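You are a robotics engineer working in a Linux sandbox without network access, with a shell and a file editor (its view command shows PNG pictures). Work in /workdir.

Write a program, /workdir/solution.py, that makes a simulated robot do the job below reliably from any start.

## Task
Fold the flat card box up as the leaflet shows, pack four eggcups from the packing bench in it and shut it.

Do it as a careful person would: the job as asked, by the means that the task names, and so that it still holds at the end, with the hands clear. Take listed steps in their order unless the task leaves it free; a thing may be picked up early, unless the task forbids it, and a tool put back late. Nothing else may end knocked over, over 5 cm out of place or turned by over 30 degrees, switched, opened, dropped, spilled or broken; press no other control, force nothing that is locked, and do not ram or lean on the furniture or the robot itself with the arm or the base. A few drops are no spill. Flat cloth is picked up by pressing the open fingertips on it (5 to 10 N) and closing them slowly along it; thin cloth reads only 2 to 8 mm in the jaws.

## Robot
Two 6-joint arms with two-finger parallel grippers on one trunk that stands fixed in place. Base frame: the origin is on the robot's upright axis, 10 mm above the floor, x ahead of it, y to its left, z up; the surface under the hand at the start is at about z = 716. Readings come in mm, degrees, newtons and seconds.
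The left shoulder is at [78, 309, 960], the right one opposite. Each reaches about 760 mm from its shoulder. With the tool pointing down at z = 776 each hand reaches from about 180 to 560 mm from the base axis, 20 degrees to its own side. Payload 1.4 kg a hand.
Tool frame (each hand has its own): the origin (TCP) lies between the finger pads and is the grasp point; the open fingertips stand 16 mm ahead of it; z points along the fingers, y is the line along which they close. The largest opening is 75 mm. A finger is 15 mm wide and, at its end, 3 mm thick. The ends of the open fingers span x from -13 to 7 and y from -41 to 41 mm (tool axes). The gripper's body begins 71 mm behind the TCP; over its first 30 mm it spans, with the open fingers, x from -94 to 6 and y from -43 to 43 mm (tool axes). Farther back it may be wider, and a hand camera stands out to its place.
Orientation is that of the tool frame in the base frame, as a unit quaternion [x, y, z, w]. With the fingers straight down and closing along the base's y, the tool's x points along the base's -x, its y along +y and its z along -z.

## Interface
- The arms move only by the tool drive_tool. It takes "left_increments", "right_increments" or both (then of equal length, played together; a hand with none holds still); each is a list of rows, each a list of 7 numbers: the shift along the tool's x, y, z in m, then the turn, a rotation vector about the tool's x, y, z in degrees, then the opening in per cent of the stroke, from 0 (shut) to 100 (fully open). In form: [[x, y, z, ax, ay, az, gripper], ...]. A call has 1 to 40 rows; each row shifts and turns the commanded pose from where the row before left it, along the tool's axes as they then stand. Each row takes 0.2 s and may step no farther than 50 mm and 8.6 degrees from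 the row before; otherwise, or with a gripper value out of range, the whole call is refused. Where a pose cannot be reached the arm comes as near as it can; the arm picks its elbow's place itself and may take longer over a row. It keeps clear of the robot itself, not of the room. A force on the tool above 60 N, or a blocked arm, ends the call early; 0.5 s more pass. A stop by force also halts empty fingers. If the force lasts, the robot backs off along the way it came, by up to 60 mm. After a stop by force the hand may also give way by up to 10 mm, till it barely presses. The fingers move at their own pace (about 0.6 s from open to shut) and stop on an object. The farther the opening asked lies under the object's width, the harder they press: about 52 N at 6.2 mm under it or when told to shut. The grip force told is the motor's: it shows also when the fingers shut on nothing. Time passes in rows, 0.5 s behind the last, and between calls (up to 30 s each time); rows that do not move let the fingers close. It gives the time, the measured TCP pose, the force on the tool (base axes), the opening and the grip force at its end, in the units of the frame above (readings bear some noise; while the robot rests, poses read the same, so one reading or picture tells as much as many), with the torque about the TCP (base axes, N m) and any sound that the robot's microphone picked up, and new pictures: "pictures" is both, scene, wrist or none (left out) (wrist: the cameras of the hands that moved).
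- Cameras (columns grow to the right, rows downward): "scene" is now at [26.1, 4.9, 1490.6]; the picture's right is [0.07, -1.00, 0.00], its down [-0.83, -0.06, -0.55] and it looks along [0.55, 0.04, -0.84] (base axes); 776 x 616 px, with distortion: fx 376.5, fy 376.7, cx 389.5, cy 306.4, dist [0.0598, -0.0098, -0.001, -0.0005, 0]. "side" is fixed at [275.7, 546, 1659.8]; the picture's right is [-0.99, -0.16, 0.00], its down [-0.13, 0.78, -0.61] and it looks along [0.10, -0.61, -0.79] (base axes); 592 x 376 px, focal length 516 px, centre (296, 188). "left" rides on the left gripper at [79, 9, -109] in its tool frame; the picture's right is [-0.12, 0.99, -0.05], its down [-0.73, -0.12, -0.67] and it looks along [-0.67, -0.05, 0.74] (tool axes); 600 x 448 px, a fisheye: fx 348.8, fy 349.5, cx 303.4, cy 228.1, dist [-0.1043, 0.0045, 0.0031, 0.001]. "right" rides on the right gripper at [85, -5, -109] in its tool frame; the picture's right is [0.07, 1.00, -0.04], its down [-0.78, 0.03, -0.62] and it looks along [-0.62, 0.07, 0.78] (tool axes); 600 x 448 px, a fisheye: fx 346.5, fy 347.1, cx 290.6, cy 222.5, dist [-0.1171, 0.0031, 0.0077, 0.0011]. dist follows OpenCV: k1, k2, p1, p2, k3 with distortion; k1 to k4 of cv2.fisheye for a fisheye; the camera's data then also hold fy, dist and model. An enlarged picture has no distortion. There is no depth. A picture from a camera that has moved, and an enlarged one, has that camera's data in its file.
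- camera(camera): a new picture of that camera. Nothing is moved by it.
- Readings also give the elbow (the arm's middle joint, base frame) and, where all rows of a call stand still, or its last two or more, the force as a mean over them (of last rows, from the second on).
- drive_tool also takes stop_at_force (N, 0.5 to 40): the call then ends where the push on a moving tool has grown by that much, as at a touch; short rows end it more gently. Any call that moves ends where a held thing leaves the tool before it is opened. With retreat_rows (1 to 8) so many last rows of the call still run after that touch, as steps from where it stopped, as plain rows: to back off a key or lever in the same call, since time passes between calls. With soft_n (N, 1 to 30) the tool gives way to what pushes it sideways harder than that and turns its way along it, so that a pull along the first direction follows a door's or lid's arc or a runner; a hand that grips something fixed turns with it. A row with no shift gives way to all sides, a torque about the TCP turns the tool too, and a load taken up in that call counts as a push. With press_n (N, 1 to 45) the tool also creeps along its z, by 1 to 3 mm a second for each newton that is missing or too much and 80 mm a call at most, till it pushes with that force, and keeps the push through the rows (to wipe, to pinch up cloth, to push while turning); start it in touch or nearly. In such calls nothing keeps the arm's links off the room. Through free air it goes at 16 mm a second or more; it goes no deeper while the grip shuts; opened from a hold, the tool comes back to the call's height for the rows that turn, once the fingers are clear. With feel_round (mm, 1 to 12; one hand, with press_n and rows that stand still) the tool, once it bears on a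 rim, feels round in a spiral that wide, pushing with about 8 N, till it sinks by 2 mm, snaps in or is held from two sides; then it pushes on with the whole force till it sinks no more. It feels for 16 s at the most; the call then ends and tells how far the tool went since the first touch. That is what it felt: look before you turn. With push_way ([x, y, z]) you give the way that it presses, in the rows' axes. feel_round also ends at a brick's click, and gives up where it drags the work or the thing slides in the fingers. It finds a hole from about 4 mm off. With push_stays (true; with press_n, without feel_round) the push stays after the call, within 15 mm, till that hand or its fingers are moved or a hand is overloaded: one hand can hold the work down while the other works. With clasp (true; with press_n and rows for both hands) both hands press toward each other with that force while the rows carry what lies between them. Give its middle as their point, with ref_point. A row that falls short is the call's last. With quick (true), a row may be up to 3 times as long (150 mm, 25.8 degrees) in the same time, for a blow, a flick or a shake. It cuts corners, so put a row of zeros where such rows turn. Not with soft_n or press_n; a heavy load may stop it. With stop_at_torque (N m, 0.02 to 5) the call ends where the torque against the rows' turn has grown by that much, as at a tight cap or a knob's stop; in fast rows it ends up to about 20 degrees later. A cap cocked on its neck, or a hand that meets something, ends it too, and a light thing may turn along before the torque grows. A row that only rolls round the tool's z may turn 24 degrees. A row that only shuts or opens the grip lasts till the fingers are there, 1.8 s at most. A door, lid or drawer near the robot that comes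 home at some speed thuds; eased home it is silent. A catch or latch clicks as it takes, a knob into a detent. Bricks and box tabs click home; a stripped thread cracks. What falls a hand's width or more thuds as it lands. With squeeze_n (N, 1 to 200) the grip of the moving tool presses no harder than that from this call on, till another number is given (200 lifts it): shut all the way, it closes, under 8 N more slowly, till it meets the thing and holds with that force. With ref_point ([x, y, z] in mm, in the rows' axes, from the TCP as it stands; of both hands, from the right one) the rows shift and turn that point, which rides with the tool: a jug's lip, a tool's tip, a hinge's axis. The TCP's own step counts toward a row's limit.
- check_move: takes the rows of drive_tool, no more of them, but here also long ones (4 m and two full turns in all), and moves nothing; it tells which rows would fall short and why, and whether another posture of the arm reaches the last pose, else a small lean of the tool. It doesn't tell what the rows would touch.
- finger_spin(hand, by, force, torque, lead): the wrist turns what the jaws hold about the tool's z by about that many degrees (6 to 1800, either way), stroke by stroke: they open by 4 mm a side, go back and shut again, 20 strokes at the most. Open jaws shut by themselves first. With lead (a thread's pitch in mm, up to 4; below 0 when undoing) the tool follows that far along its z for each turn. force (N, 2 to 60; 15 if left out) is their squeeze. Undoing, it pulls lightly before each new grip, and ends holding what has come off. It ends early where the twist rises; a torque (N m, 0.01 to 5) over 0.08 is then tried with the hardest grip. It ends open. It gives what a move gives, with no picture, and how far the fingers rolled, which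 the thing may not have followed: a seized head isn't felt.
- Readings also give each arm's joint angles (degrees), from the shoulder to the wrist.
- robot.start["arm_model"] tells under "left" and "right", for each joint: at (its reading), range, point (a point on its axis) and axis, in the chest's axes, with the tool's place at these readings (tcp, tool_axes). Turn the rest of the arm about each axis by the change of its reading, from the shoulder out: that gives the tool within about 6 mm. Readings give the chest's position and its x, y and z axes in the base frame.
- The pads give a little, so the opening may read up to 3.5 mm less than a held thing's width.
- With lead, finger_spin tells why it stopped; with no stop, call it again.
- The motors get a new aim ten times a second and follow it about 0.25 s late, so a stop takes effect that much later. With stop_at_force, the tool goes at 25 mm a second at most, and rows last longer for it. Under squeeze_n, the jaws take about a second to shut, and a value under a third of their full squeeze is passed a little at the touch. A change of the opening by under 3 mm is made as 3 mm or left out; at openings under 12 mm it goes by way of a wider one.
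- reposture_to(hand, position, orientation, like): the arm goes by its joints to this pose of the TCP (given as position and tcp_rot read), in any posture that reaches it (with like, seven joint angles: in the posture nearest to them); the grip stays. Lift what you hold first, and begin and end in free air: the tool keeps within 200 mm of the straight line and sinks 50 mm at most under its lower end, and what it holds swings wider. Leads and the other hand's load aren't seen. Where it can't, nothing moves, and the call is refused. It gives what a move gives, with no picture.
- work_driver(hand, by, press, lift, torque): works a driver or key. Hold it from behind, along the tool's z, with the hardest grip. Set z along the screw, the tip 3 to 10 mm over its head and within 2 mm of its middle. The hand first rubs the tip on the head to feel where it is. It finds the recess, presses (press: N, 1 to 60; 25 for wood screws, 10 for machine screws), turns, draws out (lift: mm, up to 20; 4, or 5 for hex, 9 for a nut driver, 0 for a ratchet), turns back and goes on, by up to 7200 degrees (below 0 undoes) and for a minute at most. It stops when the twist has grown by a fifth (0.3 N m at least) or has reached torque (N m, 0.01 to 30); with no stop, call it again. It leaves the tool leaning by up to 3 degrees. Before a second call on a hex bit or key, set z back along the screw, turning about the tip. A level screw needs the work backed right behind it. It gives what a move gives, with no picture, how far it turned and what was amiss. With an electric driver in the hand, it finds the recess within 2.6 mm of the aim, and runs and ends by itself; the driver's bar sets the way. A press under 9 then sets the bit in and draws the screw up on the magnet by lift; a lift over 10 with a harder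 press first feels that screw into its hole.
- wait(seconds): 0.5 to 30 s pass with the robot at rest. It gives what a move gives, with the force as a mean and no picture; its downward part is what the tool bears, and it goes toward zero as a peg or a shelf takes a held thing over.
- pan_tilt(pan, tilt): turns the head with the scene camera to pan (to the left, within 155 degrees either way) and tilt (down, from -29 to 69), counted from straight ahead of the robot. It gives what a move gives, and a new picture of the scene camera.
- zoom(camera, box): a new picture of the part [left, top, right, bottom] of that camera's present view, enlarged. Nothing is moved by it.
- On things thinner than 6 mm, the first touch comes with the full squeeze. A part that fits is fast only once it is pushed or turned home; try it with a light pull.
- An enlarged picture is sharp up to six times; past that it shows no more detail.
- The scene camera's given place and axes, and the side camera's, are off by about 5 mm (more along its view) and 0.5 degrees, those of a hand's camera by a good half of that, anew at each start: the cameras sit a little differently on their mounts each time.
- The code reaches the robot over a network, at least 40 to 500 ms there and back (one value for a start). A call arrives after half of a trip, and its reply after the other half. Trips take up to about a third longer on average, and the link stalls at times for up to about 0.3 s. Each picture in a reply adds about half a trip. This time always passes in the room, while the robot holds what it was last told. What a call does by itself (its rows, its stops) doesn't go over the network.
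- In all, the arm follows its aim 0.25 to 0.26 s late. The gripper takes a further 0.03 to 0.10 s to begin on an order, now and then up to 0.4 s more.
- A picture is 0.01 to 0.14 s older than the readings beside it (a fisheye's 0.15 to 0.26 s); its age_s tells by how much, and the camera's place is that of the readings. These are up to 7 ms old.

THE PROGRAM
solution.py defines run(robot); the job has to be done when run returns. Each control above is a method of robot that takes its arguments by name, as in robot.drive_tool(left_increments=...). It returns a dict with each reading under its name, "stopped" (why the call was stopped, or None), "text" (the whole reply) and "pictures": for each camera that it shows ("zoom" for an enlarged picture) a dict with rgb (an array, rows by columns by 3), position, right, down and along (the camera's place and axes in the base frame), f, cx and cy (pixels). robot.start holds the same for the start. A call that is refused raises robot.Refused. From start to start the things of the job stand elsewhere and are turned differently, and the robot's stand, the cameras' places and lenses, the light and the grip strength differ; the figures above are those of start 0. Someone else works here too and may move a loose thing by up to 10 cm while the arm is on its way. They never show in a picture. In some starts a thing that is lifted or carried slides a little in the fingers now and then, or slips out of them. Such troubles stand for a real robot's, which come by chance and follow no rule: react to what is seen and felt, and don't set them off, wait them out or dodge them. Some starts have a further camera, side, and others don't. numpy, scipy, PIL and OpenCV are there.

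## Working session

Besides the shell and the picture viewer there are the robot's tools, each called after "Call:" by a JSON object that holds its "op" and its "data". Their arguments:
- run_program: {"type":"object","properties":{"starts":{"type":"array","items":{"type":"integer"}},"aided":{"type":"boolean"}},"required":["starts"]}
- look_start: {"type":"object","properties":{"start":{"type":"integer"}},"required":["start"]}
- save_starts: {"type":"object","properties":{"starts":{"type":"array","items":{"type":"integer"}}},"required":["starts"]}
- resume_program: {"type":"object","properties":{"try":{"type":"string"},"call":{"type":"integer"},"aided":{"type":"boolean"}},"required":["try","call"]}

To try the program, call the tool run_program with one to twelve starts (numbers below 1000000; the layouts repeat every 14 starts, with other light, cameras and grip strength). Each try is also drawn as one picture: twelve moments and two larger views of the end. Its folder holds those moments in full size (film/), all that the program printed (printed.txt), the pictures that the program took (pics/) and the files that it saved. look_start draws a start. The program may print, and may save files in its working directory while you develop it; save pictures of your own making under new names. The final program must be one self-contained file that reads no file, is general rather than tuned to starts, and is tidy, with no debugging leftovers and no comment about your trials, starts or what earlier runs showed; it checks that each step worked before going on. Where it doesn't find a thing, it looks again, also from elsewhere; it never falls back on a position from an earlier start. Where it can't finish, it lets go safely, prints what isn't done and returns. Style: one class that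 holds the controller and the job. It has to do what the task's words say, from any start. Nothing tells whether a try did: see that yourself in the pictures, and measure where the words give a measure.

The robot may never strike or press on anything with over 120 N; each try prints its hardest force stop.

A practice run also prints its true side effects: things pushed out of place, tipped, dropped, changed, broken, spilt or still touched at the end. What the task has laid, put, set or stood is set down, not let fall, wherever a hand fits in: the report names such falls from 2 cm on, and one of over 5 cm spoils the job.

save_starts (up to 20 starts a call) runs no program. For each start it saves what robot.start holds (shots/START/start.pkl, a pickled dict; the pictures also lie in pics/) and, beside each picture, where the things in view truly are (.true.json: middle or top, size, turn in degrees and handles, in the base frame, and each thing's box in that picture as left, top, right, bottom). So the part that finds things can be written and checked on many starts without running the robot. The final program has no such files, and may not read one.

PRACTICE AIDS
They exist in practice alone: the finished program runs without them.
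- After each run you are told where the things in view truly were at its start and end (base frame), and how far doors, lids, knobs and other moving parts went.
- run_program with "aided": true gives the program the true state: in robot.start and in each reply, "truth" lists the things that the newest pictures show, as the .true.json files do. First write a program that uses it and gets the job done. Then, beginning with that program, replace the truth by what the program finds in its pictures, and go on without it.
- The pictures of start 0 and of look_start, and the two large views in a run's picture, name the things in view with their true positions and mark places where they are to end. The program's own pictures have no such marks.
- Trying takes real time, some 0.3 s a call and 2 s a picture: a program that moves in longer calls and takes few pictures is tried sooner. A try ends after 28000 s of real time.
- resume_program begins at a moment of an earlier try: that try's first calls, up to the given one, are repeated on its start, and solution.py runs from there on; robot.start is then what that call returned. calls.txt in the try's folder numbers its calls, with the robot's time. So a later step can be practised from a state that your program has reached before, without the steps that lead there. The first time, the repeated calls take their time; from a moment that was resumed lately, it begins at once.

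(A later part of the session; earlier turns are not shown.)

```bash
cd /workdir && sed -n 1,250p src/e_act.py
```

```text
    # ------------------------------------------------------------------ ways of the hands

    def way(self, point, axes, grip=None, force=(0, 0, 0), at=(0, 0, 0)):
        """A way that is given in the box frame; the force acts at an offset from the fingertips' middle."""
        box = turn(self.state[BOX[3]] * EZ)
        return Way(self.spot(*point), box @ axes, grip, np.r_[box @ force, box @ np.cross(at, force)])

    def local(self, point):
        return turn(-self.state[BOX[3]] * EZ) @ (point - self.state[BOX[:3]])

    def obstacles(self):
        """Small balls that cover the rims of the eggcups and the edges of the box."""
        balls = [(*cup + 18 * heading(angle) + 27 * EZ, 8) for cup in self.cups for angle in range(0, 360, 45)]
        for corners in self.corners():
            for a, b in zip(corners, np.roll(corners, 1, 0)):
                balls += [(*p, THICK / 2) for p in np.linspace(a, b, 2 + int(np.linalg.norm(b - a) / 12))]
        return np.array(balls)

    def margin(self, hand, ways, obstacles, other=None, least=-np.inf):
        """The least room that an arm has at these ways, in its joints and from all that is about it."""
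        if other is None:
            other = self.balls(OTHER[hand], self.goal[OTHER[hand]], self.grip[OTHER[hand]])
        q, room = None, np.inf
        for way in ways:
            q, miss = self.solve(hand, way.point, way.axes, q, self.chain)
            if miss > 0.2:
                return -10 - 15 * miss
            balls = self.balls(hand, q, self.grip[hand] if way.grip is None else way.grip)
            body = np.delete(balls, [0, 1, 2, 9, 10, 11], 0)
            rooms = np.array([1.2 * np.abs(self.model[hand]["range"] - q[:, None]).min() - 6, 0.6 * (q[2] - 24),
                              (body[:, 2] - body[:, 3]).min() - self.state[BOX[2]] + 4, self.gap(body, obstacles) + 6,
                              self.trunk_gap(balls) / 2 - 3, self.gap(balls, other) / 2 - 3])
            self.rooms = np.minimum(rooms, self.rooms if room < np.inf else rooms)  # DEV
            room = min(room, -4 * np.log(np.exp(-rooms / 4).sum()))
            if room <= least:
                break
        return room

    def choose(self, hand, options, ways, ample=15, other=None):
        """The first option whose ways leave the arm ample room, or else the one that leaves it the most."""
        obstacles, best, most = self.obstacles(), None, -np.inf
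        for option in options:
            room = self.margin(hand, ways(option), obstacles, other, most)
            if room > most:
                best, most = option, room
            if room > ample:
                break
        return best

    def here(self, hand):
        return Way(*self.tip(hand, self.goal[hand]), self.grip[hand], self.force[hand])

    def above(self, way, height=SAFE):
        level = max(way.point[2], self.state[BOX[2]] + height + self.hang(way.axes))
        return way._replace(point=np.r_[way.point[:2], level], force=FREE)

    def rise(self, hand, height=SAFE):
        way = self.here(hand)
        if way.force.any() or way.point[2] < self.above(way, height).point[2] - 3:
            self.move({hand: [way._replace(force=way.force / 2), way._replace(force=FREE), self.above(way, height)]})

    def visit(self, hand, way, height=SAFE):
        """Takes a hand up, over and down to a way."""
        self.rise(hand, height)
        self.swing(hand, self.above(way, height))
        self.move({hand: [way]})

    def retire(self, hand):
        """Takes a hand out of the other's way and out of the head's view."""
        side = 1 if hand == "left" else -1
        way = Way(np.array([200, side * 560, self.state[BOX[2]] + 230]), down(side * 60))
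        if np.linalg.norm(self.here(hand).point - way.point) > 50:
            self.rise(hand)
            self.swing(hand, way)

    def hold(self, hand, x, y, ways=()):
        """Pins the card to the bench with shut fingers, at or ahead of a spot, clear of the other hand's ways."""
        def fingers(option, z=THICK + 3, press=0.0):
            shift, lean, toward = option
            return self.way((x, y + shift, z), down(toward - 75 * side, lean, toward), 0, (0, 0, -press))

        side, x = -1 if hand == "left" else 1, max(x, 25 - self.inset(0, y))
        ahead = bearing(self.spot(x, y) - self.model[hand]["point"][0]) - self.state[BOX[3]]
        other = [self.balls(OTHER[hand], self.solve(OTHER[hand], *way[:2])[0], way.grip) for way in ways]
        options = product((0, 25, 50, 75, 110) if ways else (0,), (35, 43, 50, 56), (70 * side, 90 * side, ahead))
        option = self.choose(hand, sorted(options, key=lambda o: o[0] + (o[1] - 35) ** 2 / 6), lambda o: [fingers(o)], 2,
                             np.vstack(other) if ways else None)
        self.visit(hand, fingers(option, 15))
        self.move({hand: [fingers(option, press=press) for press in (0, 5, 14, 28)]}, 6)
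        self.look(["scene"])

    # ------------------------------------------------------------------ creases

    def finger(self, point, axes, grip, side, force=(0, 0, 0)):
        """The way that puts the lowest corner of the pad on a side at a point of the box frame."""
        at = axes[:, 1] * np.sign(axes[:, 1] @ side) * grip / 2 - axes[:, 0] * np.clip(60 * axes[2, 0], -7, 6)
        return self.way(point - at, axes, grip, force, at)

    def stance(self, name, roll):
        """Tool axes with the right hand's pads along a crease, and the place on it to work at; the left hand holds."""
        def placed(option):
            flip, tilt, along = option
            axes = turn(roll * heading(out + 90)) @ down(ahead - flip, tilt, ahead)
            return axes, np.r_[crease, 0] + along * heading(ahead)

        def ways(option):
            axes, foot = placed(option)
            return [self.finger(foot + u * heading(out) + z * EZ, axes, 60, heading(out))
                    for u, z in ((width + 8, 0), (width + 8, SAFE), (20, SAFE), (20, 20), (-15, 38), (-0.7 * width, 15))]

        self.survey()
        crease, (out, width) = PANELS[name][1], FLAPS[name]
        ahead = (out + 90) % 180
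        option = self.choose("right", [(flip, tilt, along) for tilt in (30, 20, 40, 10) for flip in (0, 180)
                                       for along in (-15, -35, 10)], ways, 8)
        self.hold("left", -25 * heading(out)[0], 5 if "side" in name else -185, ways(option))
        return placed(option)

    def prise(self, hand, name, crease, squeeze):
        """Pinches a flat panel's edge against a finger that stands behind its crease, and rolls it up."""
        def jaws(option, angle, spare=None, press=0.0, share=0.8, lift=0.0):
            flip, tilt, along = option
            span = (14 + width * heading(angle)[0]) * heading(out) + (width * heading(angle)[1] - THICK) * EZ
            grip = min(STROKE, np.linalg.norm(span) + (spare or 0))
            axes = turn(np.degrees(np.arcsin(unit(span)[2])) * heading(out - 90)) @ down(out + 90 * flip, tilt, out + 90 * flip)
            foot = np.r_[crease, THICK + lift + 7 * np.sin(np.radians(tilt))] + along * heading(out + 90) - 14 * heading(out)
            return self.way(foot + grip / 2 * unit(span), axes, 0 if spare is None else grip,
                            -press * (EZ + 0.12 * (spare is None) * heading(out)), -share * span / 2)

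        out, width = FLAPS[name]
        option = self.choose(hand, [(f, t, a) for t in (0, 5, 10) for f in (1, -1) for a in (0, -20, 20)],
                             lambda o: [jaws(o, 0, 8, lift=15), jaws(o, 42, 8)], -1)
        self.visit(hand, jaws(option, 20, 8, lift=40))
        self.move({hand: [jaws(option, 0, 10, lift=22)]})
        if not self.measure([hand], {}):
            raise RuntimeError("the box is not where it was")
        most = next((a for a in range(50, 30, -4) if self.solve(hand, *jaws(option, a)[:2], self.goal[hand])[1] < 0.5), 30)
        for top, force in ((28, squeeze), (most, 16)):
            self.move({hand: [jaws(option, -1, 8, press, 0) for press in (0, 3, 5)]
                       + [jaws(option, -1, 7, k * PRESS, 0.5 * k) for k in (0.4, 0.7, 1)]}, 5)
            self.move({hand: [jaws(option, -1, None, PRESS, 0.5)] * 4}, 5, squeeze_n=force)
            self.move({hand: [jaws(option, angle, None, np.clip(51 - 0.6 * angle, 24, PRESS))
                              for angle in (*np.linspace(0, top, 20), *[top] * 8)]})
            self.pad("a %d" % top, hand, crease, out)
            self.move({hand: [jaws(option, k * top, 2, 24) for k in (0.95, 0.85, 0.7, 0.55)]
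                       + [jaws(option, top / 3, 8, press) for press in (24, 12, 0, 0)]
                       + [jaws(option, top / 3, 8, lift=4)]}, squeeze_n=200)

    def lift(self, hand, name):
        """Lifts a flat panel that stands out over the bench's edge from below."""
        def pad(angle, share=0.0, push=0.0, off=0.0):
            c, s = heading(angle)[:2]
            along, across = c * heading(out) + s * EZ, c * EZ - s * heading(out)
            return self.finger(foot + width * along + off * heading(out) + 15 * axes[:, 2], axes, STROKE,
                               heading(out), share * MOMENT / width * across - push * along)

        crease, (out, width) = PANELS[name][1], FLAPS[name]
        axes, foot = self.stance(name, 22)
        self.visit(hand, pad(0, off=15))
        self.move({hand: [pad(0, 0, push) for push in (0, 3)]
                   + [pad(angle, min(1, angle / 15), np.interp(angle, (20, 50), (6.5, 0))) for angle in range(0, 56, 5)]}, 8)
        self.pad("lifted", hand, crease, out)
        self.move({hand: [pad(angle, angle / 25 - 1) for angle in range(50, 24, -5)] + [pad(25, off=20)]}, 8)

    def bend(self, hand, name, top, press=0.0, dwell=0):
        """Pushes a raised panel over to the angle top and lets it come back slowly."""
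        crease, (out, width), start = PANELS[name][1], FLAPS[name], self.state[FOLD[name]]
        axes, foot = self.stance(name, 0)
        reach = width - 12

        def pad(angle, torque=0.0, off=0.0, press=0.0):
            c, s = heading(angle)[:2]
            if angle <= 90:
                u, z = width * c + THICK / 2, max(4, width * s - 12 - 5 * c)
                force = np.array([-1 - 0.2 * c, 0]) / (width * max(s, 0.55))
            else:
                u, z, force = reach * c + THICK / 2 * s, reach * s + THICK / 2 * (1 - c), np.array([-s, c]) / reach
            return self.finger(foot + (u + off) * heading(out) + z * EZ, axes, 50, heading(out),
                               (torque * force[0] - 0.6 * s * press) * heading(out) + (torque * force[1] - press) * EZ)

        self.visit(hand, pad(start, off=9))
        torque = MOMENT
        self.move({hand: [pad(start, k * torque) for k in (0, 0.3, 0.6, 0.8)]
                   + [pad(a, torque) for a in np.linspace(start, 105, 20)]}, 8)
        for _ in range(3):
            self.pad("torque %.0f" % torque, hand, crease, out)
            behind = (self.local(self.tip(hand)[0]) - self.local(pad(105).point)) @ heading(out)
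            if behind < 4:
                break
            torque += 0.12 * min(behind, 10) * reach
            self.move({hand: [pad(105, torque)] * 2})
        self.move({hand: [pad(a, torque) for a in np.arange(110, top, 6)]
                   + [pad(top, torque, press=k * press) for k in (0, 0.5, 1)]}, 8)
        if dwell:
            self.call("wait", seconds=dwell)
        self.pad("bent", hand, crease, out)
        self.move({hand: [pad(top * (KEEP + k * (1 - KEEP)), torque * max(k, 0)) for k in np.arange(1, -0.25, -0.1)]}, 8)
        self.pad("off", hand, crease, out)
        self.rise(hand)

    def tuck(self, hand, across, along, top=157):
        """One finger takes an ear round its crease, low down at first; then the other backs the side from outside."""
        start = self.state[FOLD[("far" if across > 0 else "near") + (" front ear" if along > 0 else " back ear")]]
        out, ahead = across * EX, along * EY
        crease = 80 * out + 83 * ahead

        def jaws(tilt, angle, push=0.0, off=0.0):
            c, s = heading(angle)[:2]
            low = np.interp(angle, (-30, 5, 40, 70), (0, 1, 1, 0))
            inner = 4 - 40 * s + 5 * c + off
            grip = max(0, np.interp(angle, (110, top), (22, 1)) - inner) * np.interp(angle, (45, 70), (0, 1))
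            axes = down((28 * low * across - 90) * along, tilt, -90 * along)
            point = crease + inner * out + (40 * c + 5 * s + 15 - 7 * low) * ahead + (20 - 11 * low) * EZ
            return self.finger(point, axes, grip, -out, -push * (c * out + s * ahead) * np.interp(angle, (130, top), (1, 0)))

        tilt = self.choose(hand, (40, 33, 47),
                           lambda t: [self.above(jaws(t, start, off=20)), jaws(t, 5), jaws(t, 40), jaws(t, top)], 6)
        self.visit(hand, jaws(tilt, start, off=20))
        self.move({hand: [jaws(tilt, a, 0.7) for a in np.linspace(start, 30, 8)]}, 10)
        self.pad('30', hand, crease[:2], 90 - 90 * across, -1)
        self.move({hand: [jaws(tilt, a, 1) for a in np.linspace(38, top, 16)]}, 10)
        self.call("wait", seconds=4)
        self.pad("top", hand, crease[:2], 90 - 90 * across, -1)
        self.move({hand: [jaws(tilt, a, (a - 80) / (top - 80)) for a in np.linspace(top, 75, 9)]}, 10)
        self.pad("off", hand, crease[:2], 90 - 90 * across, -1)
        self.rise(hand)

    def card(self, name, point, **folds):
        """Where a point of the flat blank would be in the box frame with these folds, and its panel's axes."""
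        state = self.state.copy()
        state[BOX], state[[FOLD[crease] for crease in folds]] = 0, list(folds.values())
        axes, shift = self.frames(state)[name]
        return axes @ point + shift, axes

    def hem(self, front, roll):
        """The outside of the front wall and the inner wall: the ridge between them, and the axes of each."""
        rim = np.interp(roll, (20, 50, 140, 180), (2, 12, 18, 85))
        ridge, inner = self.card("inner", (0, 144.5, 0), front=front, rim=rim, inner=roll - rim)
        return ridge, turn(front * EX), inner

    def raise_front(self, hand):
        """Shut fingers wedge under the inner wall's edge and push the front wall upright."""
        def wedge(tilt, front, share=1.0, off=0.0):
            ridge, _, inner = self.hem(front, 8 + 32 * share)
            return self.finger(ridge + 34 * inner[:, 1] + off * EY, turn(-35 * EX) @ down(0, tilt, 0), 0, -EY,
                               share * MOMENT / 90 * unit([0, -1, 0.9 - front / 70]))

        tilt = self.choose(hand, (10, 20, 30), lambda t: [wedge(t, 0), wedge(t, 85)], 6)
        self.visit(hand, wedge(tilt, 0, 0, 25))
        self.move({hand: [wedge(tilt, front, min(1, front / 10)) for front in range(0, 86, 5)]}, 8)
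```

```bash
cd /workdir && sed -n 251,470p src/e_act.py
```

```text
        self.call("wait", seconds=6)
        self.pad("up", hand, (0, 86.5), 90, -1)
        self.move({hand: [wedge(tilt, 35 + 50 * k, k) for k in np.linspace(1, 0, 8)]}, 10)
        self.pad("off", hand, (0, 86.5), 90, -1)

    def crease_hem(self, hand):
        """The jaws take the inner wall by its faces and break its crease."""
        def jaws(tilt, front, roll, grip, torques=(0, 0), depth=22):
            ridge, _, inner = self.hem(front, roll)
            force = np.cross(EX, ridge - 86.5 * EY) * MOMENT * (torques[0] - torques[1]) / 58 ** 2
            way = self.way(ridge + inner @ [0, depth, THICK / 2], turn((front + roll - 90) * EX) @ down(0, tilt, 0),
                           grip, force, -depth * inner[:, 1])
            return way._replace(force=way.force + np.r_[0, 0, 0, MOMENT * torques[1] * heading(self.state[BOX[3]])])

        tilt = self.choose(hand, (10, 20, 30), lambda t: [jaws(t, 47, 20, 70), jaws(t, 26, 96, 0)], 6)
        self.visit(hand, jaws(tilt, 47, 20, 70, depth=65), 130)
        self.move({hand: [jaws(tilt, 47, 20, 70)] + [jaws(tilt, 47, 20, 0)] * 4}, 10)
        self.pad("pinch", hand, (0, 86.5), 90, -1)
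        self.move({hand: [jaws(tilt, 38, 55, 0, (0, 0.7)), jaws(tilt, 26, 96, 0, (-0.2, 0.6))]}, 6)
        self.call("wait", seconds=5)
        self.pad("broken", hand, (0, 86.5), 90, -1)
        self.move({hand: [jaws(tilt, 45, 55, 0), jaws(tilt, 64, 44, 0, (0.3, -0.1))]}, 6)
        self.pad("up", hand, (0, 86.5), 90, -1)
        self.move({hand: [jaws(tilt, 45, 55, 0)] + [jaws(tilt, 45, 55, 60)] * 3 + [jaws(tilt, 45, 55, 60, depth=70)]}, 8)
        self.pad("off", hand, (0, 86.5), 90, -1)

    def roll_hem(self, hand):
        """One finger backs the front wall, the other rolls the inner wall over the ears; then the jaws pinch both."""
        stages = np.array([(44, 74, 60, 12), (62, 85, 54, 0), (72, 95, 38, 0), (72, 112, 24, 0), (76, 140, 8, 0),
                           (88, 162, 0, 0)])  # the front wall's angle, the roll, the hand's lean, the outer finger's gap

        def jaws(tilt, stage, off=0.0):
            front, roll, lean, gap = (np.interp(stage, range(len(stages)), v) for v in stages.T)
            ridge, wall, inner = self.hem(front, roll)
            point, across = ridge + 33 * inner[:, 1], turn(-lean * EX) @ EY
            force = np.interp(roll, (60, 115), (0, 0.7)) * MOMENT / 33 * inner[:, 2]
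            force += max(0, MOMENT * (front - 45) / 43 - np.cross(point - 86.5 * EY, force)[0]) / 46 * wall[:, 2]
            grip = ((wall @ [0, 53, -THICK / 2] + (0, 86.5, THICK / 2) - point)
                    @ (across if front + lean < 90 else wall[:, 2] / (wall[:, 2] @ across)))
            return self.finger(point + (13, off, 0), turn(-lean * EX) @ down(0, tilt, 0), grip + gap, -EY, force * (off == 0))

        tilt = self.choose(hand, (10, 20, 30), lambda t: [jaws(t, 0, 45), jaws(t, 2), jaws(t, 5)], 6)
        self.visit(hand, jaws(tilt, 0, 45), 130)
        self.move({hand: [jaws(tilt, 0, 1)]}, 8)
        self.pad("s 0", hand, (0, 86.5), 90, -1)
        self.move({hand: [jaws(tilt, k) for k in np.arange(1, 25) / 6]}, 8)
        self.pad("s 4", hand, (0, 86.5), 90, -1)
        pinch = [self.way((20, min(83.5, 91 - grip / 2), z), down(0, tilt, 0), grip, (0, 0, -press))
                 for z, grip, press in ((38, 30, 5), (32, 30, 6), (28, 27, 6), (27, 23, 4), (27, 19, 3), (27, 0, 6))]
        self.move({hand: pinch + pinch[-1:] * 3}, 4, squeeze_n=30)
        self.pad("shut", hand, (0, 86.5), 90, -1)

    def latch_hem(self):
        """The right hand stops the inner wall's foot; the left one lets go of it and presses it down by its rim."""
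        def stop(y, z, force=(0, 0, 0)):
            return self.way((-35, wall + y, z), down(-15, 55, 75), 0, force)

        self.rise("right", 15)
        wall = self.local(self.tip("left")[0])[1]
        self.move({"right": [stop(-30, 15), stop(-8, 10), stop(-7, 9, (0, 2, 0))]}, 12)
        self.move({"right": [stop(-7, 6, (0, 4, -press)) for press in (2, 5, 9.5, 9.5)]}, 6)
        self.pad("stop", "right", (0, 86.5), 90, 1)
        self.pad("left", "left", (0, 86.5), 90, -1)
        x, wall, _ = self.local(self.tip("left")[0])
        axes = turn(-self.state[BOX[3]] * EZ) @ self.here("left").axes
        self.move({"left": [self.way((x, wall, z), axes, 26) for z in (27, 27, 27, 27, 70)]}, squeeze_n=200)
        self.pad("up", "left", (0, 86.5), 90, -1)
        self.move({"left": [self.way((x, wall - 1.5, z), axes, 0, (0, 0, -press))
                            for z, press in ((70, 0), (66, 0), (58, 0), (57, 10))]}, 4)
        self.pad("10", "left", (0, 86.5), 90, -1)
        for press in (20, 30, 40):
            self.move({"left": [self.way((x, wall - 1.5, 55), axes, 0, (0, 0, -press))]}, 4)
            self.pad("%d" % press, "left", (0, 86.5), 90, -1)
        self.rise("left")
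        self.pad("off", "left", (0, 86.5), 90, -1)
        self.move({"right": [stop(-8, 6), stop(-25, 15)]})
        self.pad("off", "left", (0, 86.5), 90, -1)

    def raise_back(self):
        """One finger gets under the end of the lid and lifts it until the back wall is upright."""
        flap = self.state[FOLD["flap"]]

        def under(tilt, back, push=0.0, off=0.0):
            name, y = ("flap", -324) if flap < 35 else ("lid", -287)
            point, _ = self.card(name, (0, y, -3), back=back, lid=back / 6)
            return self.finger(np.array([0, point[1] - off, max(point[2] - 3, 3)]), turn(50 * EX) @ down(0, tilt, 0),
                               70, -EY, push * turn(-back * EX) @ (0, 0.5, 1))

        tilt = self.choose("right", (10, 20, 30), lambda t: [under(t, 0, off=45), under(t, 35, off=80), under(t, 90)], 3)
        self.visit("right", under(tilt, 0, off=45))
        self.move({"right": [under(tilt, 0)]}, 8)
        self.move({"right": [under(tilt, back, 0.7) for back in range(0, 91, 5)]}, 12)
        self.pad("up", "right", (0, -86.5), -90, 1)
        self.move({"right": [under(tilt, back) for back in (75, 60, 45, 35)]}, 15)
        self.pad("rest", "right", (0, -86.5), -90, 1)
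        self.move({"right": [under(tilt, 35, off=80)]})

    def lay_lid(self):
        """The other finger takes the lid back down to the bench."""
        def over(back, push=0.0, off=0.0):
            point, axes = self.card("lid", (0, -287, THICK + off), back=back, lid=back / 10)
            return self.finger(point, down(0, 10, 0), STROKE, EY, -push * axes[:, 2])

        self.move({"right": [over(55, off=10)] + [over(back, 0.5) for back in range(50, -1, -10)] + [over(0, 3)]}, 15)
        self.move({"right": [over(15, off=5)]})
        self.pad("flat", "right", (0, -86.5), -90, -1)

    def shut_lid(self):
        """The right hand brings the lid over and backs the box; the left one tucks the flap in and presses it home."""
        def behind(angle, push=0.0, brace=0.0, off=0.0):
            back = min(90, angle / 1.15)
            point, axes = self.card("lid", (0, -197, -off), back=back, lid=angle - back)
            force = push * unit(axes[:, 2] * (1, np.interp(angle, (140, 160), (1, 0)), 1)) + brace * EY
            return self.finger(point, turn(np.interp(angle, (90, 163), (55, 36)) * EX) @ down(0, 5, 0), STROKE, EY, force)

        def ahead(y, z, force=(0, 0, 0)):
            return self.way((0, y, z), turn(-50 * EX) @ down(0, 5, 0), 0, force)

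        def on_flap(angle, flap, share, off=0.0):
            point, axes = self.card("flap", (0, -324, -2 - off), back=90, lid=angle - 90, flap=flap)
            force = share * MOMENT / 25 * axes[:, 2]
            return {"left": ahead(*point[1:], force), "right": behind(angle, 1.5, -force[1])}

        def both(steps, pace):
            self.move({hand: [step[hand] for step in steps] for hand in HANDS}, pace)
            self.pad("R", "right", (0, -86.5), -90, 1)
            self.pad("L", "left", (0, 86.5), 90, 1)

        rest, flap = self.state[[FOLD["back"], FOLD["lid"]]].sum(), self.state[FOLD["flap"]]
        self.visit("left", ahead(105, 42))
        start = behind(rest - 15, off=40)
        self.visit("right", start._replace(point=self.spot(0, -325, 60)))
        self.move({"right": [start], "left": [ahead(91, 42)]})
        steps = []
        for angle in np.linspace(rest, 163, 24):
            push = np.interp(angle, (rest, 100, 115), (0, 1.3, 2.2))
            steps.append({"right": behind(angle, push),
                          "left": ahead(91, 42, -push * np.interp(angle, (110, 160), (1, 0)) * EY)})
        both(steps[:10], 6)
        both(steps[10:17], 6)
        both(steps[17:], 6)
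        self.move({"left": [ahead(125, 55), ahead(125, 100), on_flap(163, flap, 0, 10)["left"]]})
        both([on_flap(163, flap + k * (105 - flap), min(1, 0.3 + k)) for k in np.linspace(0, 1, 10)], 5)
        both([on_flap(angle, 105, 1) for angle in (166, 169, 171)], 4)
        both([on_flap(171, 88, share) for share in (0.6, 0.3, 0)] + [on_flap(171, 88, 0, 8)], 4)
        self.move({"left": [ahead(90, 95), ahead(55, 90)] + [ahead(55, z, -push * EZ) for z, push in ((75, 0), (55, 8), (53, 12))]}, 6)
        self.pad("home", "left", (0, 86.5), 90, 1)

    # ------------------------------------------------------------------ carrying

    def drag(self, place):
        """Takes a raised side by its faces and slides the box to a place (x, y, turn)."""
        def jaws(option, share, grip, z=22.0, off=0.0):
            across, flip, tilt = option
            self.state[BOX] = start + share * (end - start)
            way = self.way((across * (81 + off), -25, z), down(90 * flip, tilt, 90 * flip), grip)
            self.state[BOX] = start
            return way

        start, end = self.state[BOX], np.insert(np.array(place, float), 2, self.state[BOX[2]])
        sides = [across for across, name in ((-1, "near side"), (1, "far side")) if self.state[FOLD[name]] > 40]
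        option = self.choose("right", [(a, f, t) for t in (10, 20, 30, 0, 40) for f in (1, -1) for a in sides],
                             lambda o: [jaws(o, share, STROKE, z) for share in (0, 1) for z in (22, SAFE)], 5)
        self.visit("right", jaws(option, 0, STROKE, off=8))
        self.move({"right": [jaws(option, 0, grip, off=grip / 8) for grip in (60, 45, 30, 15, 0, 0, 0, 0)]}, squeeze_n=35)
        self.move({"right": [jaws(option, share, 0, 30) for share in np.linspace(0, 1, 8)]}, 12)
        last, pull = jaws(option, 1, 0, 30), np.zeros(6)
        for _ in range(2):
            point, axes = self.tip("right")
            self.pad("dragged", "right", (0, 0), 0)
            pull += np.r_[0.1 * np.clip(last.point - point, -15, 15)[:2], 0, 0, 0, 120 * turn_vector(last.axes @ axes.T)[2]]
            self.move({"right": [last._replace(force=pull.copy())]})
        self.move({"right": [jaws(option, 1, grip, 26, grip / 8) for grip in (0, 0, 15, 35, 55, STROKE)]}, squeeze_n=200)
        self.state[BOX] = end
        self.rise("right")

    def cup_way(self, foot, yaw, lean, grip):
        """The jaws about an eggcup that stands at foot."""
        yaw += self.state[BOX[3]]
        return Way(foot + 15 * EZ + (0.5 + 12 * np.tan(np.radians(lean))) * heading(yaw), down(yaw, lean, yaw), grip)

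    def cup_grips(self, cup, place):
        """The yaw and lean with which the left hand takes an eggcup, and those with which it sets it down."""
        def ways(foot, option, grip):
            return [self.cup_way(foot, *option, grip), self.above(self.cup_way(foot, *option, grip))]

        def best(foot, lean, grip):
            ahead = bearing(foot - self.model["left"]["point"][0]) * (not self.packed(foot))
            return self.choose("left", [(yaw, lean) for yaw in sorted(range(-120, 61, 15), key=lambda y: abs(y - ahead))],
                               lambda option: ways(foot, option, grip), 6)

        return self.choose("left", ((best(cup, lean, STROKE), best(place, lean, 60)) for lean in (10, 20, 30, 0, 38, 46, 55)),
                           lambda pair: ways(cup, pair[0], STROKE) + ways(place, pair[1], 60), 4)

    def carry(self, cup, place):
        """Takes the eggcup that stands at cup and sets it down at place; tells whether it got there."""
        pick, put = self.cup_grips(cup, place)
        self.visit("left", self.above(self.cup_way(cup, *pick, STROKE)))
        seen = [foot for foot in self.find_cups(self.shoot("left"), cup, 70) if np.linalg.norm(foot - cup) < 25]
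        if not seen:
            return False
        self.move({"left": [self.cup_way(seen[0] + lift * EZ, *pick, STROKE) for lift in (35, 0)]}, 10)
        self.move({"left": [self.cup_way(seen[0], *pick, 0)] * 5}, squeeze_n=20)
        self.laden = True
        for way in (self.above(self.cup_way(seen[0], *pick, 0)), self.above(self.cup_way(place, *put, 0)),
                    self.cup_way(place + 10 * EZ, *put, 0), self.cup_way(place - 2 * EZ, *put, 0)):
            if self.reply["left_opening"] > 30:
                self.move({"left": [way]}, 15 if way.point[2] > place[2] + 20 else 4)
        width, self.laden = self.reply["left_opening"], False
        self.move({"left": [self.here("left")._replace(grip=min(STROKE, width + 10))] * 2}, squeeze_n=200)
        self.rise("left")
        return width > 30

    def packed(self, cup):
        return np.abs(self.local(cup)[:2]).max() < 75
```

```bash
cd /workdir && cat src/f_job.py; cat dev.py e5.py; cat mk.sh build.sh sum.sh lg.sh show.sh
```

```text
    # ------------------------------------------------------------------ the job

    def calibrate(self, hand, spots):
        """Learns an arm's errors from pictures of the flat blank, taken over these spots in various postures."""
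        side, obstacles, chance = -1 if hand == "left" else 1, self.obstacles(), np.random.default_rng(0)
        self.retire(OTHER[hand])
        for x, y in spots:
            for _ in range(60):
                toward = side * chance.uniform(0, 130)
                axes = down(toward + chance.uniform(-80, 80), chance.uniform(10, 45), toward)
                way = self.way((x, y, SAFE), axes, STROKE)
                if self.margin(hand, [way], obstacles) > 10:
                    self.swing(hand, way)
                    self.fit(self.shoot(hand))
                    break

    def glances(self):
        """Pictures from the head, turned one way after another, with both hands out of view."""
        self.let_go()
        for head in ((0, 62), (15, 55), (-20, 55)):
            self.scene = self.shoot("scene", head=head)
            yield self.scene

    def seek_box(self):
        for picture in self.glances():
            self.find_box(picture)
            self.find_box(picture)
            if self.fit(picture)[0] and self.fit(self.overview())[0]:
                return
        raise RuntimeError("the box is not to be seen")

    def seek_cups(self):
        for picture in self.glances():
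            self.cups = self.find_cups(picture)[:4]
            if len(self.cups) == 4:
                return
        raise RuntimeError("four upright eggcups are not to be seen")

    def look(self, cameras, folds={}):
        """Measures the box; if it is not where it was, looks again with the hands away, and then everywhere."""
        if not self.measure(cameras, folds):
            self.let_go()
            if not self.measure(["scene"], folds):
                self.seek_box()
                self.measure(["scene"], folds)

    def get_ready(self):
        """find the things and stand the eggcups aside"""
        self.seek_box()
        self.seek_cups()
        self.gauge_mount("right")
        self.calibrate("right", [(0, -60), (60, 0), (-80, 20), (-80, -80), (0, -160), (60, -80)])
        self.calibrate("left", [(0, 180), (60, 180), (-60, 180), (-40, 100)])
        self.seek_cups()
        self.look(["scene"])
        self.edges = [self.find_edge(self.scene, 0, np.array([300, 80, 0]), 0.25),
                      self.find_edge(self.scene, -90, np.array([520, 300, 0]), 0.6)]
        self.paper = self.find_paper(self.scene)
        self.home = np.array([np.clip(self.paper[np.abs(self.paper[:, 1] + 75) < 285, 0].min() - 175, 370, 398), -5, 0])
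        self.clear_cups()

    def fetch_blank(self):
        """slide the blank between the hands"""
        across = 1 if self.spot(-81, -30)[0] < 300 else -1
        name = "far side" if across > 0 else "near side"
        self.break_crease(name, -50)
        self.fold("right", name, 46, {name: (10, 57, 75)},
                  lambda again: self.bend("right", name, 108))
        self.shift(self.home)

    def gauge_arms(self):
        """gauge the arms over the blank"""
        for hand, spots in (("right", [(0, -300), (-60, -220), (80, -220), (90, -60), (90, 60), (0, 60), (-90, 60),
                                       (-90, -60), (0, -140), (0, -300)]),
                            ("left", [(0, 160), (-90, 100), (-90, -20), (0, -160), (90, -60), (90, 60), (90, 120),
                                      (0, 60), (0, -80), (0, 160)])):
            self.retire(OTHER[hand])
            self.gauge_mount(hand)
            self.calibrate(hand, spots)
        self.forget(np.r_[np.arange(BOX[0]), BOX[2]], 0)

    def unfitness(self, places):
        """How bad places are for eggcups: in the way of box or hands, near the leaflet or an edge, or far off."""
        x, y = (places - self.home[:2]).T
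        depths = [0 * x, np.minimum(np.interp(y, (40, 90), (225, 200)) - x, 365 - y)]
        for *middle, angle in np.linspace(self.state[BOX[[0, 1, 3]]], self.home, 6)[1:]:
            x, y = ((places - middle) @ turn(angle * EZ)[:2, :2]).T
            depths.append(np.minimum(175 - np.abs(x), 240 - y))
        reach = np.linalg.norm(places - self.model["left"]["point"][0, :2], axis=1)
        return (np.max(depths, 0) + np.maximum(70 - cdist(places, self.paper).min(1), 0)
                + 5 * sum(np.maximum(offset + 50 - places @ normal[:2], 0) for normal, offset in self.edges)
                + np.maximum(reach - 625, 0) + np.abs(reach - 350) / 100)

    def clear_cups(self):
        """Stands the eggcups on a free part of the bench, as far as they are not there."""
        places = np.mgrid[280:720:6, -60:560:6].reshape(2, -1).T
        for _ in range(12):
            feet, unfitness = np.array(self.cups)[:, :2], self.unfitness(places)
            for i in np.argsort(-feet[:, 0]):
                costs = unfitness + 2 * np.maximum(78 - cdist(places, np.delete(feet, i, 0)).min(1), 0)
                if self.unfitness(feet)[i] > costs.min() + 15:
                    break
            else:
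                return
            place = np.r_[places[costs.argmin()], self.state[BOX[2]]]
            if self.carry(self.cups.pop(i), place):
                self.cups.append(place)
            else:
                self.seek_cups()
        raise RuntimeError("no room could be cleared on the bench")

    def shift(self, place, slack=1.0):
        """Slides the box to a place (x, y, turn), unless it is there."""
        for again in range(5):
            if (np.abs(self.state[BOX[[0, 1, 3]]] - place) < (slack + again / 4) * np.array([8, 12, 3])).all():
                return
            self.let_go()
            self.drag(place)
            self.retire("right")
            self.look(["scene"], {name: (40, self.state[FOLD[name]], 100) for name in ("near side", "far side")
                                  if 40 < self.state[FOLD[name]] < 75})
        raise RuntimeError("the box does not slide to its place")

    def let_go(self):
        """Sets down what is held and takes the hands away, the one that presses harder last."""
        for hand in sorted(HANDS, key=lambda hand: -self.force[hand][2]):
            way, opening = self.here(hand), self.reply[hand + "_opening"]
            if self.laden and hand == "left":
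                self.move({hand: [way._replace(point=np.r_[way.point[:2], self.state[BOX[2]] + 18])]}, 6)
                self.laden = False
            if opening > way.grip + 1:
                self.move({hand: [self.here(hand)._replace(force=share * way.force) for share in (0.7, 0.4, 0)]})
                self.move({hand: [self.here(hand)._replace(grip=min(STROKE, opening + 15))] * 3}, squeeze_n=200)
            self.retire(hand)

    def fold(self, hand, name, least, folds, act, pin=None):
        """Repeats an act, with the other hand holding at pin, until the pictures show a crease's least angle."""
        for again in range(5):
            if self.state[FOLD[name]] >= least * (1 - 0.025 * max(0, again - 1)):
                return
            if again == 4:
                raise RuntimeError(f"the {name} does not stay folded")
            try:
                if pin:
                    self.pin(OTHER[hand], *pin)
                act(again)
                if name != "back":
                    self.view(hand, name)
            except RuntimeError as trouble:
                print(f"While folding the {name}: {trouble}")
                self.let_go()
            self.look(("scene", hand), folds)

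    def view(self, hand, name):
        """Takes a hand's camera to where it sees a crease from above."""
        def hover(back):
            return [self.way((x / 2 - 20, min(y, 90) - side * back, 120), down(side * 45, back / 4, side * 45), STROKE)]

        side, (x, y) = -1 if hand == "left" else 1, PANELS[name][1]
        self.rise(hand, 90)
        self.swing(hand, *hover(self.choose(hand, (40, 70, 100, 130), hover, 6)))

    def survey(self):
        """Takes the hands away, looks where the box is and makes sure that no eggcup is in the way."""
        self.let_go()
        self.seek_cups()
        self.look(["scene"])
        self.clear_cups()
        self.retire("left")

    def pin(self, hand, x, y):
        """Has one hand hold the box down, unless it does so."""
        if self.force[hand][2] > -20 or np.linalg.norm(self.here(hand).point - self.spot(x, y)) > 20:
            self.survey()
            self.hold(hand, x, y)

    def inset(self, x, y):
        """How far a point of the box frame lies within the bench's near edge."""
        normal, offset = self.edges[0]
        return self.spot(x, y) @ normal - offset

    def break_crease(self, name, y):
        """Raises a flat panel's edge so far that a finger can get behind it; y is where to work on a side or wing."""
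        def act(again):
            if self.inset(*crease) < 17:
                self.lift(hand, name)
            else:
                self.let_go()
                self.prise(hand, name, crease, 21 + 4 * again)

        hand = "left" if y > 0 else "right"
        crease = (PANELS[name][1][0] or np.clip(55 - self.inset(0, y), 0, 40), y)
        self.fold(hand, name, 16, {name: (0, 24, 45)}, act)

    def break_creases(self):
        """lift the blank's edges off the bench"""
        for name, y in (("inner", 138), ("far side", -70), ("far wing", -230), ("flap", -299), ("near side", -30),
                        ("near wing", -230)):
            self.shift(self.home, 1.8)
            self.break_crease(name, y)

    def raise_sides(self):
        """raise the sides"""
        for side in ("far", "near"):
            name = side + " side"
            self.shift(self.home, 1.5)
            self.fold("right", name, 84, {name: (0, 90, 110), side + " front ear": (-50, -20, 10),
                                          side + " back ear": (-50, -20, 10)},
                      lambda again: self.bend("right", name, 150 + 3 * again, 11 + 2 * again, 10))

    def tuck_ears(self):
        """tuck the ears in"""
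        for hand, end, along, pin in (("right", "back", -1, (10, 30)), ("left", "front", 1, (-8, -18))):
            self.shift(self.home, 1.8)
            for side, across in (("far", 1), ("near", -1)):
                name = f"{side} {end} ear"
                self.fold(hand, name, 72, {side + " side": (60, 87, 100), name: (-40, 85, 105)},
                          lambda again: self.tuck(hand, across, along), pin)

    def fold_front(self):
        """raise the front wall and roll the inner wall into its slots"""
        pin = (-8, -18)
        self.fold("left", "front", 35, {"front": (0, 47, 65), "inner": (0, 22, 45)},
                  lambda again: self.raise_front("left"), pin)
        self.fold("left", "inner", 35, {"front": (15, 47, 65), "inner": (10, 48, 70)},
                  lambda again: self.crease_hem("left"), pin)
        self.pin("right", *pin)
        self.clicks = 0
        self.roll_hem("left")
        self.latch_hem()
        if not self.clicks:
            raise RuntimeError("the tabs have not clicked into their slots")
        self.state[[FOLD[name] for name in ("front", "rim", "inner", "far side", "near side", "far front ear", "near front ear")]] = 90

    def lift_lid(self):
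        """raise the back wall"""
        self.fold("right", "back", 20, {"back": (0, 33, 60)}, lambda again: self.raise_back(), (0, 5))

    def fold_back(self):
        """fold the back wall"""
        if self.inset(0, 0) < 80:
            self.home[:2] = min(435, self.edges[0][1] + 100), -15
            self.shift(self.home)
        self.lift_lid()
        self.pin("left", 0, 5)
        self.lay_lid()
        self.view("right", "lid")
        self.look(("scene", "right"), {"back": (0, 5, 40)})
        if self.state[FOLD["back"]] > 19:
            raise RuntimeError("the lid does not lie down")
        self.state[FOLD["back"]] = 0

    def fold_lid(self):
        """fold the lid's wings and flap"""
        pin = (0, -175)
        for name in ("far wing", "near wing"):
            self.fold("right", name, 91, {name: (0, 95, 110)},
                      lambda again: self.bend("right", name, 165, 6, 0.5 + again), pin)
        self.fold("right", "flap", 45, {"flap": (0, 58, 80)},
                  lambda again: self.bend("right", "flap", 105), pin)

    def pack(self):
        """set the four eggcups in the box"""
        for _ in range(4):
            self.seek_cups()
            if all(map(self.packed, self.cups)):
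                return
            while not all(map(self.packed, self.cups)):
                self.cups.sort(key=lambda cup: (self.packed(cup), cup[0]))
                cup = self.cups.pop(0)
                place = max((self.spot(x, y, THICK) for x in (36, -36) for y in (-37, 31)),
                            key=lambda spot: min(60, *(np.linalg.norm(spot - other) for other in self.cups)))
                if not self.carry(cup, place):
                    break
                self.cups.append(place)
        raise RuntimeError("not all eggcups stand in the box")

    def shut(self):
        """shut the lid"""
        folds = {"back": (20, 88, 95), "lid": (-10, 92, 100), "flap": (30, 85, 110)}
        try:
            self.shut_lid()
        finally:
            self.let_go()
            self.look(["scene"], folds)
        if self.state[FOLD["back"]] + self.state[FOLD["lid"]] < 174:
            raise RuntimeError("the lid does not stay shut")

    def attempt(self, step):
        """Does a step of the job, starting it afresh after a trouble; tells whether it is done."""
        for _ in range(3):
            try:
                step()
                return True
            except (RuntimeError, self.robot.Refused) as trouble:
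                print(f"While trying to {step.__doc__}: {trouble}")
                with suppress(RuntimeError, self.robot.Refused):
                    self.let_go()
        return False

import pickle, os, time, traceback
np.set_printoptions(precision=1, suppress=True, linewidth=200)
LOG = open('log.txt', 'a')
import builtins
def log(*a): builtins.print(*a, file=LOG, flush=True)
def print(*a): log('PRINT', *a, '@', [f.name for f in traceback.extract_tb(__import__('sys').exc_info()[2])][1:])
NAMES = {'left side': 'far side', 'right side': 'near side', 'front wall': 'front', 'wall top': 'rim', 'inner wall': 'inner', 'back wall': 'back', 'lid': 'lid', 'lid flap': 'flap',
         'left front ear': 'far front ear', 'right front ear': 'near front ear', 'left back ear': 'far back ear', 'right back ear': 'near back ear', 'left lid wing': 'far wing', 'right lid wing': 'near wing'}
def short(n): return ''.join(w[0] for w in n.split()).upper() if ' ' in n else n
class Dev(BoxPacker):
    ncall = 0; npic = 0
    def call(self, control, **k):
        self.ncall += 1
        r = BoxPacker.call(self, control, **k)
        self.note(r)
        for line in r['text'].split('\n'):
            if not line.startswith(('t:', 'left_', 'right_', 'chest', 'head', 'left joints', 'right joints')) and control not in ('camera', 'zoom'): log('   >>', self.ncall, line[:300])
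        return r
    def note(self, r):
        if not hasattr(self, 'T'): self.T = {}
        self.fresh = set()
        for t in r.get('truth', []):
            if t['name'].startswith('flat'):
                n = NAMES.get(t['name'][14:], t['name'][14:]); self.T[n] = t; self.fresh.add(n)
    def truth(self, *names):
        if '' not in self.T: return ''
        b = self.T['']
        return 'T[%d %d %d %d t%d] ' % (*b['centre'], b['yaw'] % 360 - 180, b['tilt']) + ' '.join('%s=%.1f%s' % (short(n), self.T[n]['now'], '' if n in self.fresh else '?') for n in (names or CREASES) if n in self.T and (names or abs(self.T[n]['now']) > 1))
    def choose(self, hand, options, ways, *a):
        o = BoxPacker.choose(self, hand, options, ways, *a); who = traceback.extract_stack()[-2].name
        if who != 'best':
            m = self.margin(hand, ways(o), self.obstacles(), *a[1:])
            if m < 0: log('   choose', who, hand, o if not isinstance(o, np.ndarray) else '', 'room %.0f' % m, ' '.join('%s%.0f' % p for p in zip(('joint', 'elbow', 'bench', 'box', 'trunk', 'arm'), self.rooms) if p[1] < 6))
        return o
    fits = ()
    def fit(self, p, *a):
        r = BoxPacker.fit(self, p, *a)
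        self.fits = (*self.fits, '%s%d/%d' % (p['camera'][0], *r))
        return r
    def calibrate(self, hand, spots):
        self.fits = (); BoxPacker.calibrate(self, hand, spots); log(self.ncall, 'cal', *self.fits, self.state[BOX], self.truth('lid'))
    def measure(self, cameras, folds):
        self.fits = (); pickle.dump((cameras, folds, self.dump()), open('m%03d.pkl' % self.ncall, 'wb')); n = self.ncall
        r = BoxPacker.measure(self, cameras, folds)
        d = (self.state[BOX[[0, 1, 3]]] - truebox(self)) if self.fresh and '' in self.T else ''
        pickle.dump((self.T, self.fresh), open('t%03d.pkl' % n, 'wb'))
        log(n, 'LOOK', *self.fits[-len(cameras):], self.state[BOX[[0, 1, 3]]], 'err', d, *['%s=%.0f(%s)' % (short(k), self.state[FOLD[k]], '%.0f' % self.T[k]['now'] if k in self.fresh else '') for k in CREASES if k in folds or (k in self.fresh and abs(self.T[k]['now'] - self.state[FOLD[k]]) > 6)], '' if r else 'LOST')
        return r
    def carry(self, cup, place):
        r = BoxPacker.carry(self, cup, place); log(self.ncall, 'carry', cup[:2], place[:2], r); return r
    def drag(self, place):
        log(self.ncall, 'drag', np.array(place)); BoxPacker.drag(self, place)
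    def gauge_mount(self, hand):
        BoxPacker.gauge_mount(self, hand); log('   mount', hand, self.state[MOUNT[hand]])
    def tell(self, tag, hand, *names):
        log(self.ncall, tag, hand[0], self.local(self.tip(hand)[0]), 'F', turn(-self.state[BOX[3]] * EZ) @ self.felt(hand), self.truth(*names))
    watch = (); tags = ()
    def pad(self, tag, hand, crease, out, side=1):
        if self.watch and tag.split()[0] in self.tags: self.shoot(hand)
        q = self.joints(hand); L = self.levers(hand, q); Wr = np.linalg.solve(L / STIFFNESS[:, None], self.strain(hand) - self.slack_slopes(hand, q) @ self.slack[hand][0])
        p, A = self.tip(hand); o = heading(out + self.state[BOX[3]])
        p = self.local(p + A[:, 1] * np.sign(A[:, 1] @ o) * side * self.reply[hand + '_opening'] / 2 - A[:, 0] * np.clip(60 * A[2, 0], -7, 6)) - np.r_[crease, 0]; F = self.felt(hand)
        log('    .', self.ncall, tag, 'u %.1f v %.0f z %.1f Fu %.1f Fv %.1f Fz %.1f' % (p @ heading(out), p @ heading(out + 90), p[2], F @ o, F @ np.cross(EZ, o), F[2]), 'g %.1f %.0f' % (self.reply[hand + '_opening'], self.reply[hand + '_grasp_force']), self.truth(*self.watch) if self.fresh else '')
    def shoot(self, camera, box=None, head=None):
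        p = BoxPacker.shoot(self, camera, box, head)
        cv2.imwrite('p%03d_%s.jpg' % (self.ncall, camera), p['rgb'][..., ::-1], [1, 95])
        pickle.dump((dict(p, rgb=None), self.dump()), open('p%03d.pkl' % self.ncall, 'wb'))
        return p
    def dump(self): return {k: ({a: b for a, b in v.items() if a not in ('pictures', 'rgb')} if k in ('reply', 'scene') else v) for k, v in self.__dict__.items() if k not in ('robot', 'last')}
    def save(self, tag):
        pickle.dump(self.dump(), open('ck_%s.pkl' % tag, 'wb')); log('== checkpoint', tag, 'call', self.ncall, 't', self.reply['t'], self.truth())
    @staticmethod
    def load(robot, path):
        b = Dev.__new__(Dev); d = pickle.load(open(path, 'rb')); b.__dict__.update(d[-1] if isinstance(d, tuple) else d); b.robot = robot
        return b
    def play(self, tracks, **o):
        n = len(next(iter(tracks.values()))); g = 999; tg = 999
        for k in list(range(0, n, 3)) + [n - 1]:
            B = [self.balls(h, *(tracks[h][k][:2] if h in tracks else (self.goal[h], self.grip[h]))) for h in HANDS]
            g = min(g, self.gap(*B)); tg = min(tg, *map(self.trunk_gap, B))
        if g < 15 or tg < 12: log('   !! gap %.0f trunk %.0f' % (g, tg))
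        BoxPacker.play(self, tracks, **o)
def run(robot):
    try: main(robot)
    except Exception: log(traceback.format_exc(limit=-4))
STEPS=('get_ready','fetch_blank','gauge_arms','break_creases','raise_sides','tuck_ears','fold_front','fold_back','fold_lid','lift_lid','pack','shut')
def checkpoint(robot):
    import glob
    def far(f):
        r=pickle.load(open(f,'rb'))['reply']
        return abs(r['t']-robot.start['t'])/5+sum(np.abs(np.subtract(r[h+'_position'],robot.start[h+'_position'])).sum() for h in HANDS)
    return min((f for f in sorted(glob.glob('/workdir/runs/*/ck_*.pkl'))[::-1] if f.split('ck_')[1][:-4] in STEPS),key=far)
def main(robot):
    t=time.time(); FROM=checkpoint(robot) if robot.start['t']>5 else None
    b=Dev.load(robot,FROM) if FROM else Dev(robot); S=STEPS[STEPS.index(FROM.split('ck_')[1][:-4])+1:] if FROM else STEPS
    if FROM: log('from',FROM[14:])
    for s in S:
        if not b.attempt(getattr(b,s)): log('GAVE UP',s); return
        b.save(s)
        if s=='get_ready': log('   edges',[(round(bearing(n)),round(d)) for n,d in b.edges],'home',b.home)
        if s==UNTIL: break
#!/bin/bash
# mk.sh [until] ; resumed runs pick their checkpoint by themselves
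cd /workdir; echo "UNTIL='$1'" > tmp/cfg.py; ./build.sh "e4.py tmp/cfg.py e5.py"
#!/bin/bash
cd /workdir; cat src/[a-y]_*.py dev.py $1 > solution.py; cat src/[a-y]_*.py > core.py; python3 -c "import ast;ast.parse(open('solution.py').read())"
#!/bin/bash
# sum.sh NNN : checkpoints reached and troubles of each start of a run
cd /workdir; for d in runs/$1_*; do echo "## $d: $(grep -o 'checkpoint [a-z_]* call [0-9]*' $d/log.txt | awk '{printf "%s %s, ", $2, $4}')"; grep -E 'PRINT|GAVE|Error|>>' $d/log.txt | cut -c1-170 | uniq -c | head -${2:-4}; done
#!/bin/bash
# lg.sh [run prefix] : compact log
cd /workdir; d=$(ls -d runs/${1:-*} | tail -1); cat $d/log.txt | tr -s ' ' | sed 's/\[ /[/g; s/ \]/]/g; /^ \. /s/ T\[.*//' | grep -vE '^ [~^]+$|^ real|stops so far'; date +%T
#!/bin/bash
# show.sh [cols] [scale] [glob]: log of the last run + montage of its pictures
cd /workdir; d=$(ls -d runs/* | tail -1); cat $d/log.txt; python3 mont.py tmp/a.png ${1:-3} ${2:-0.7} $(ls $d/p${3:-*}.jpg)
```

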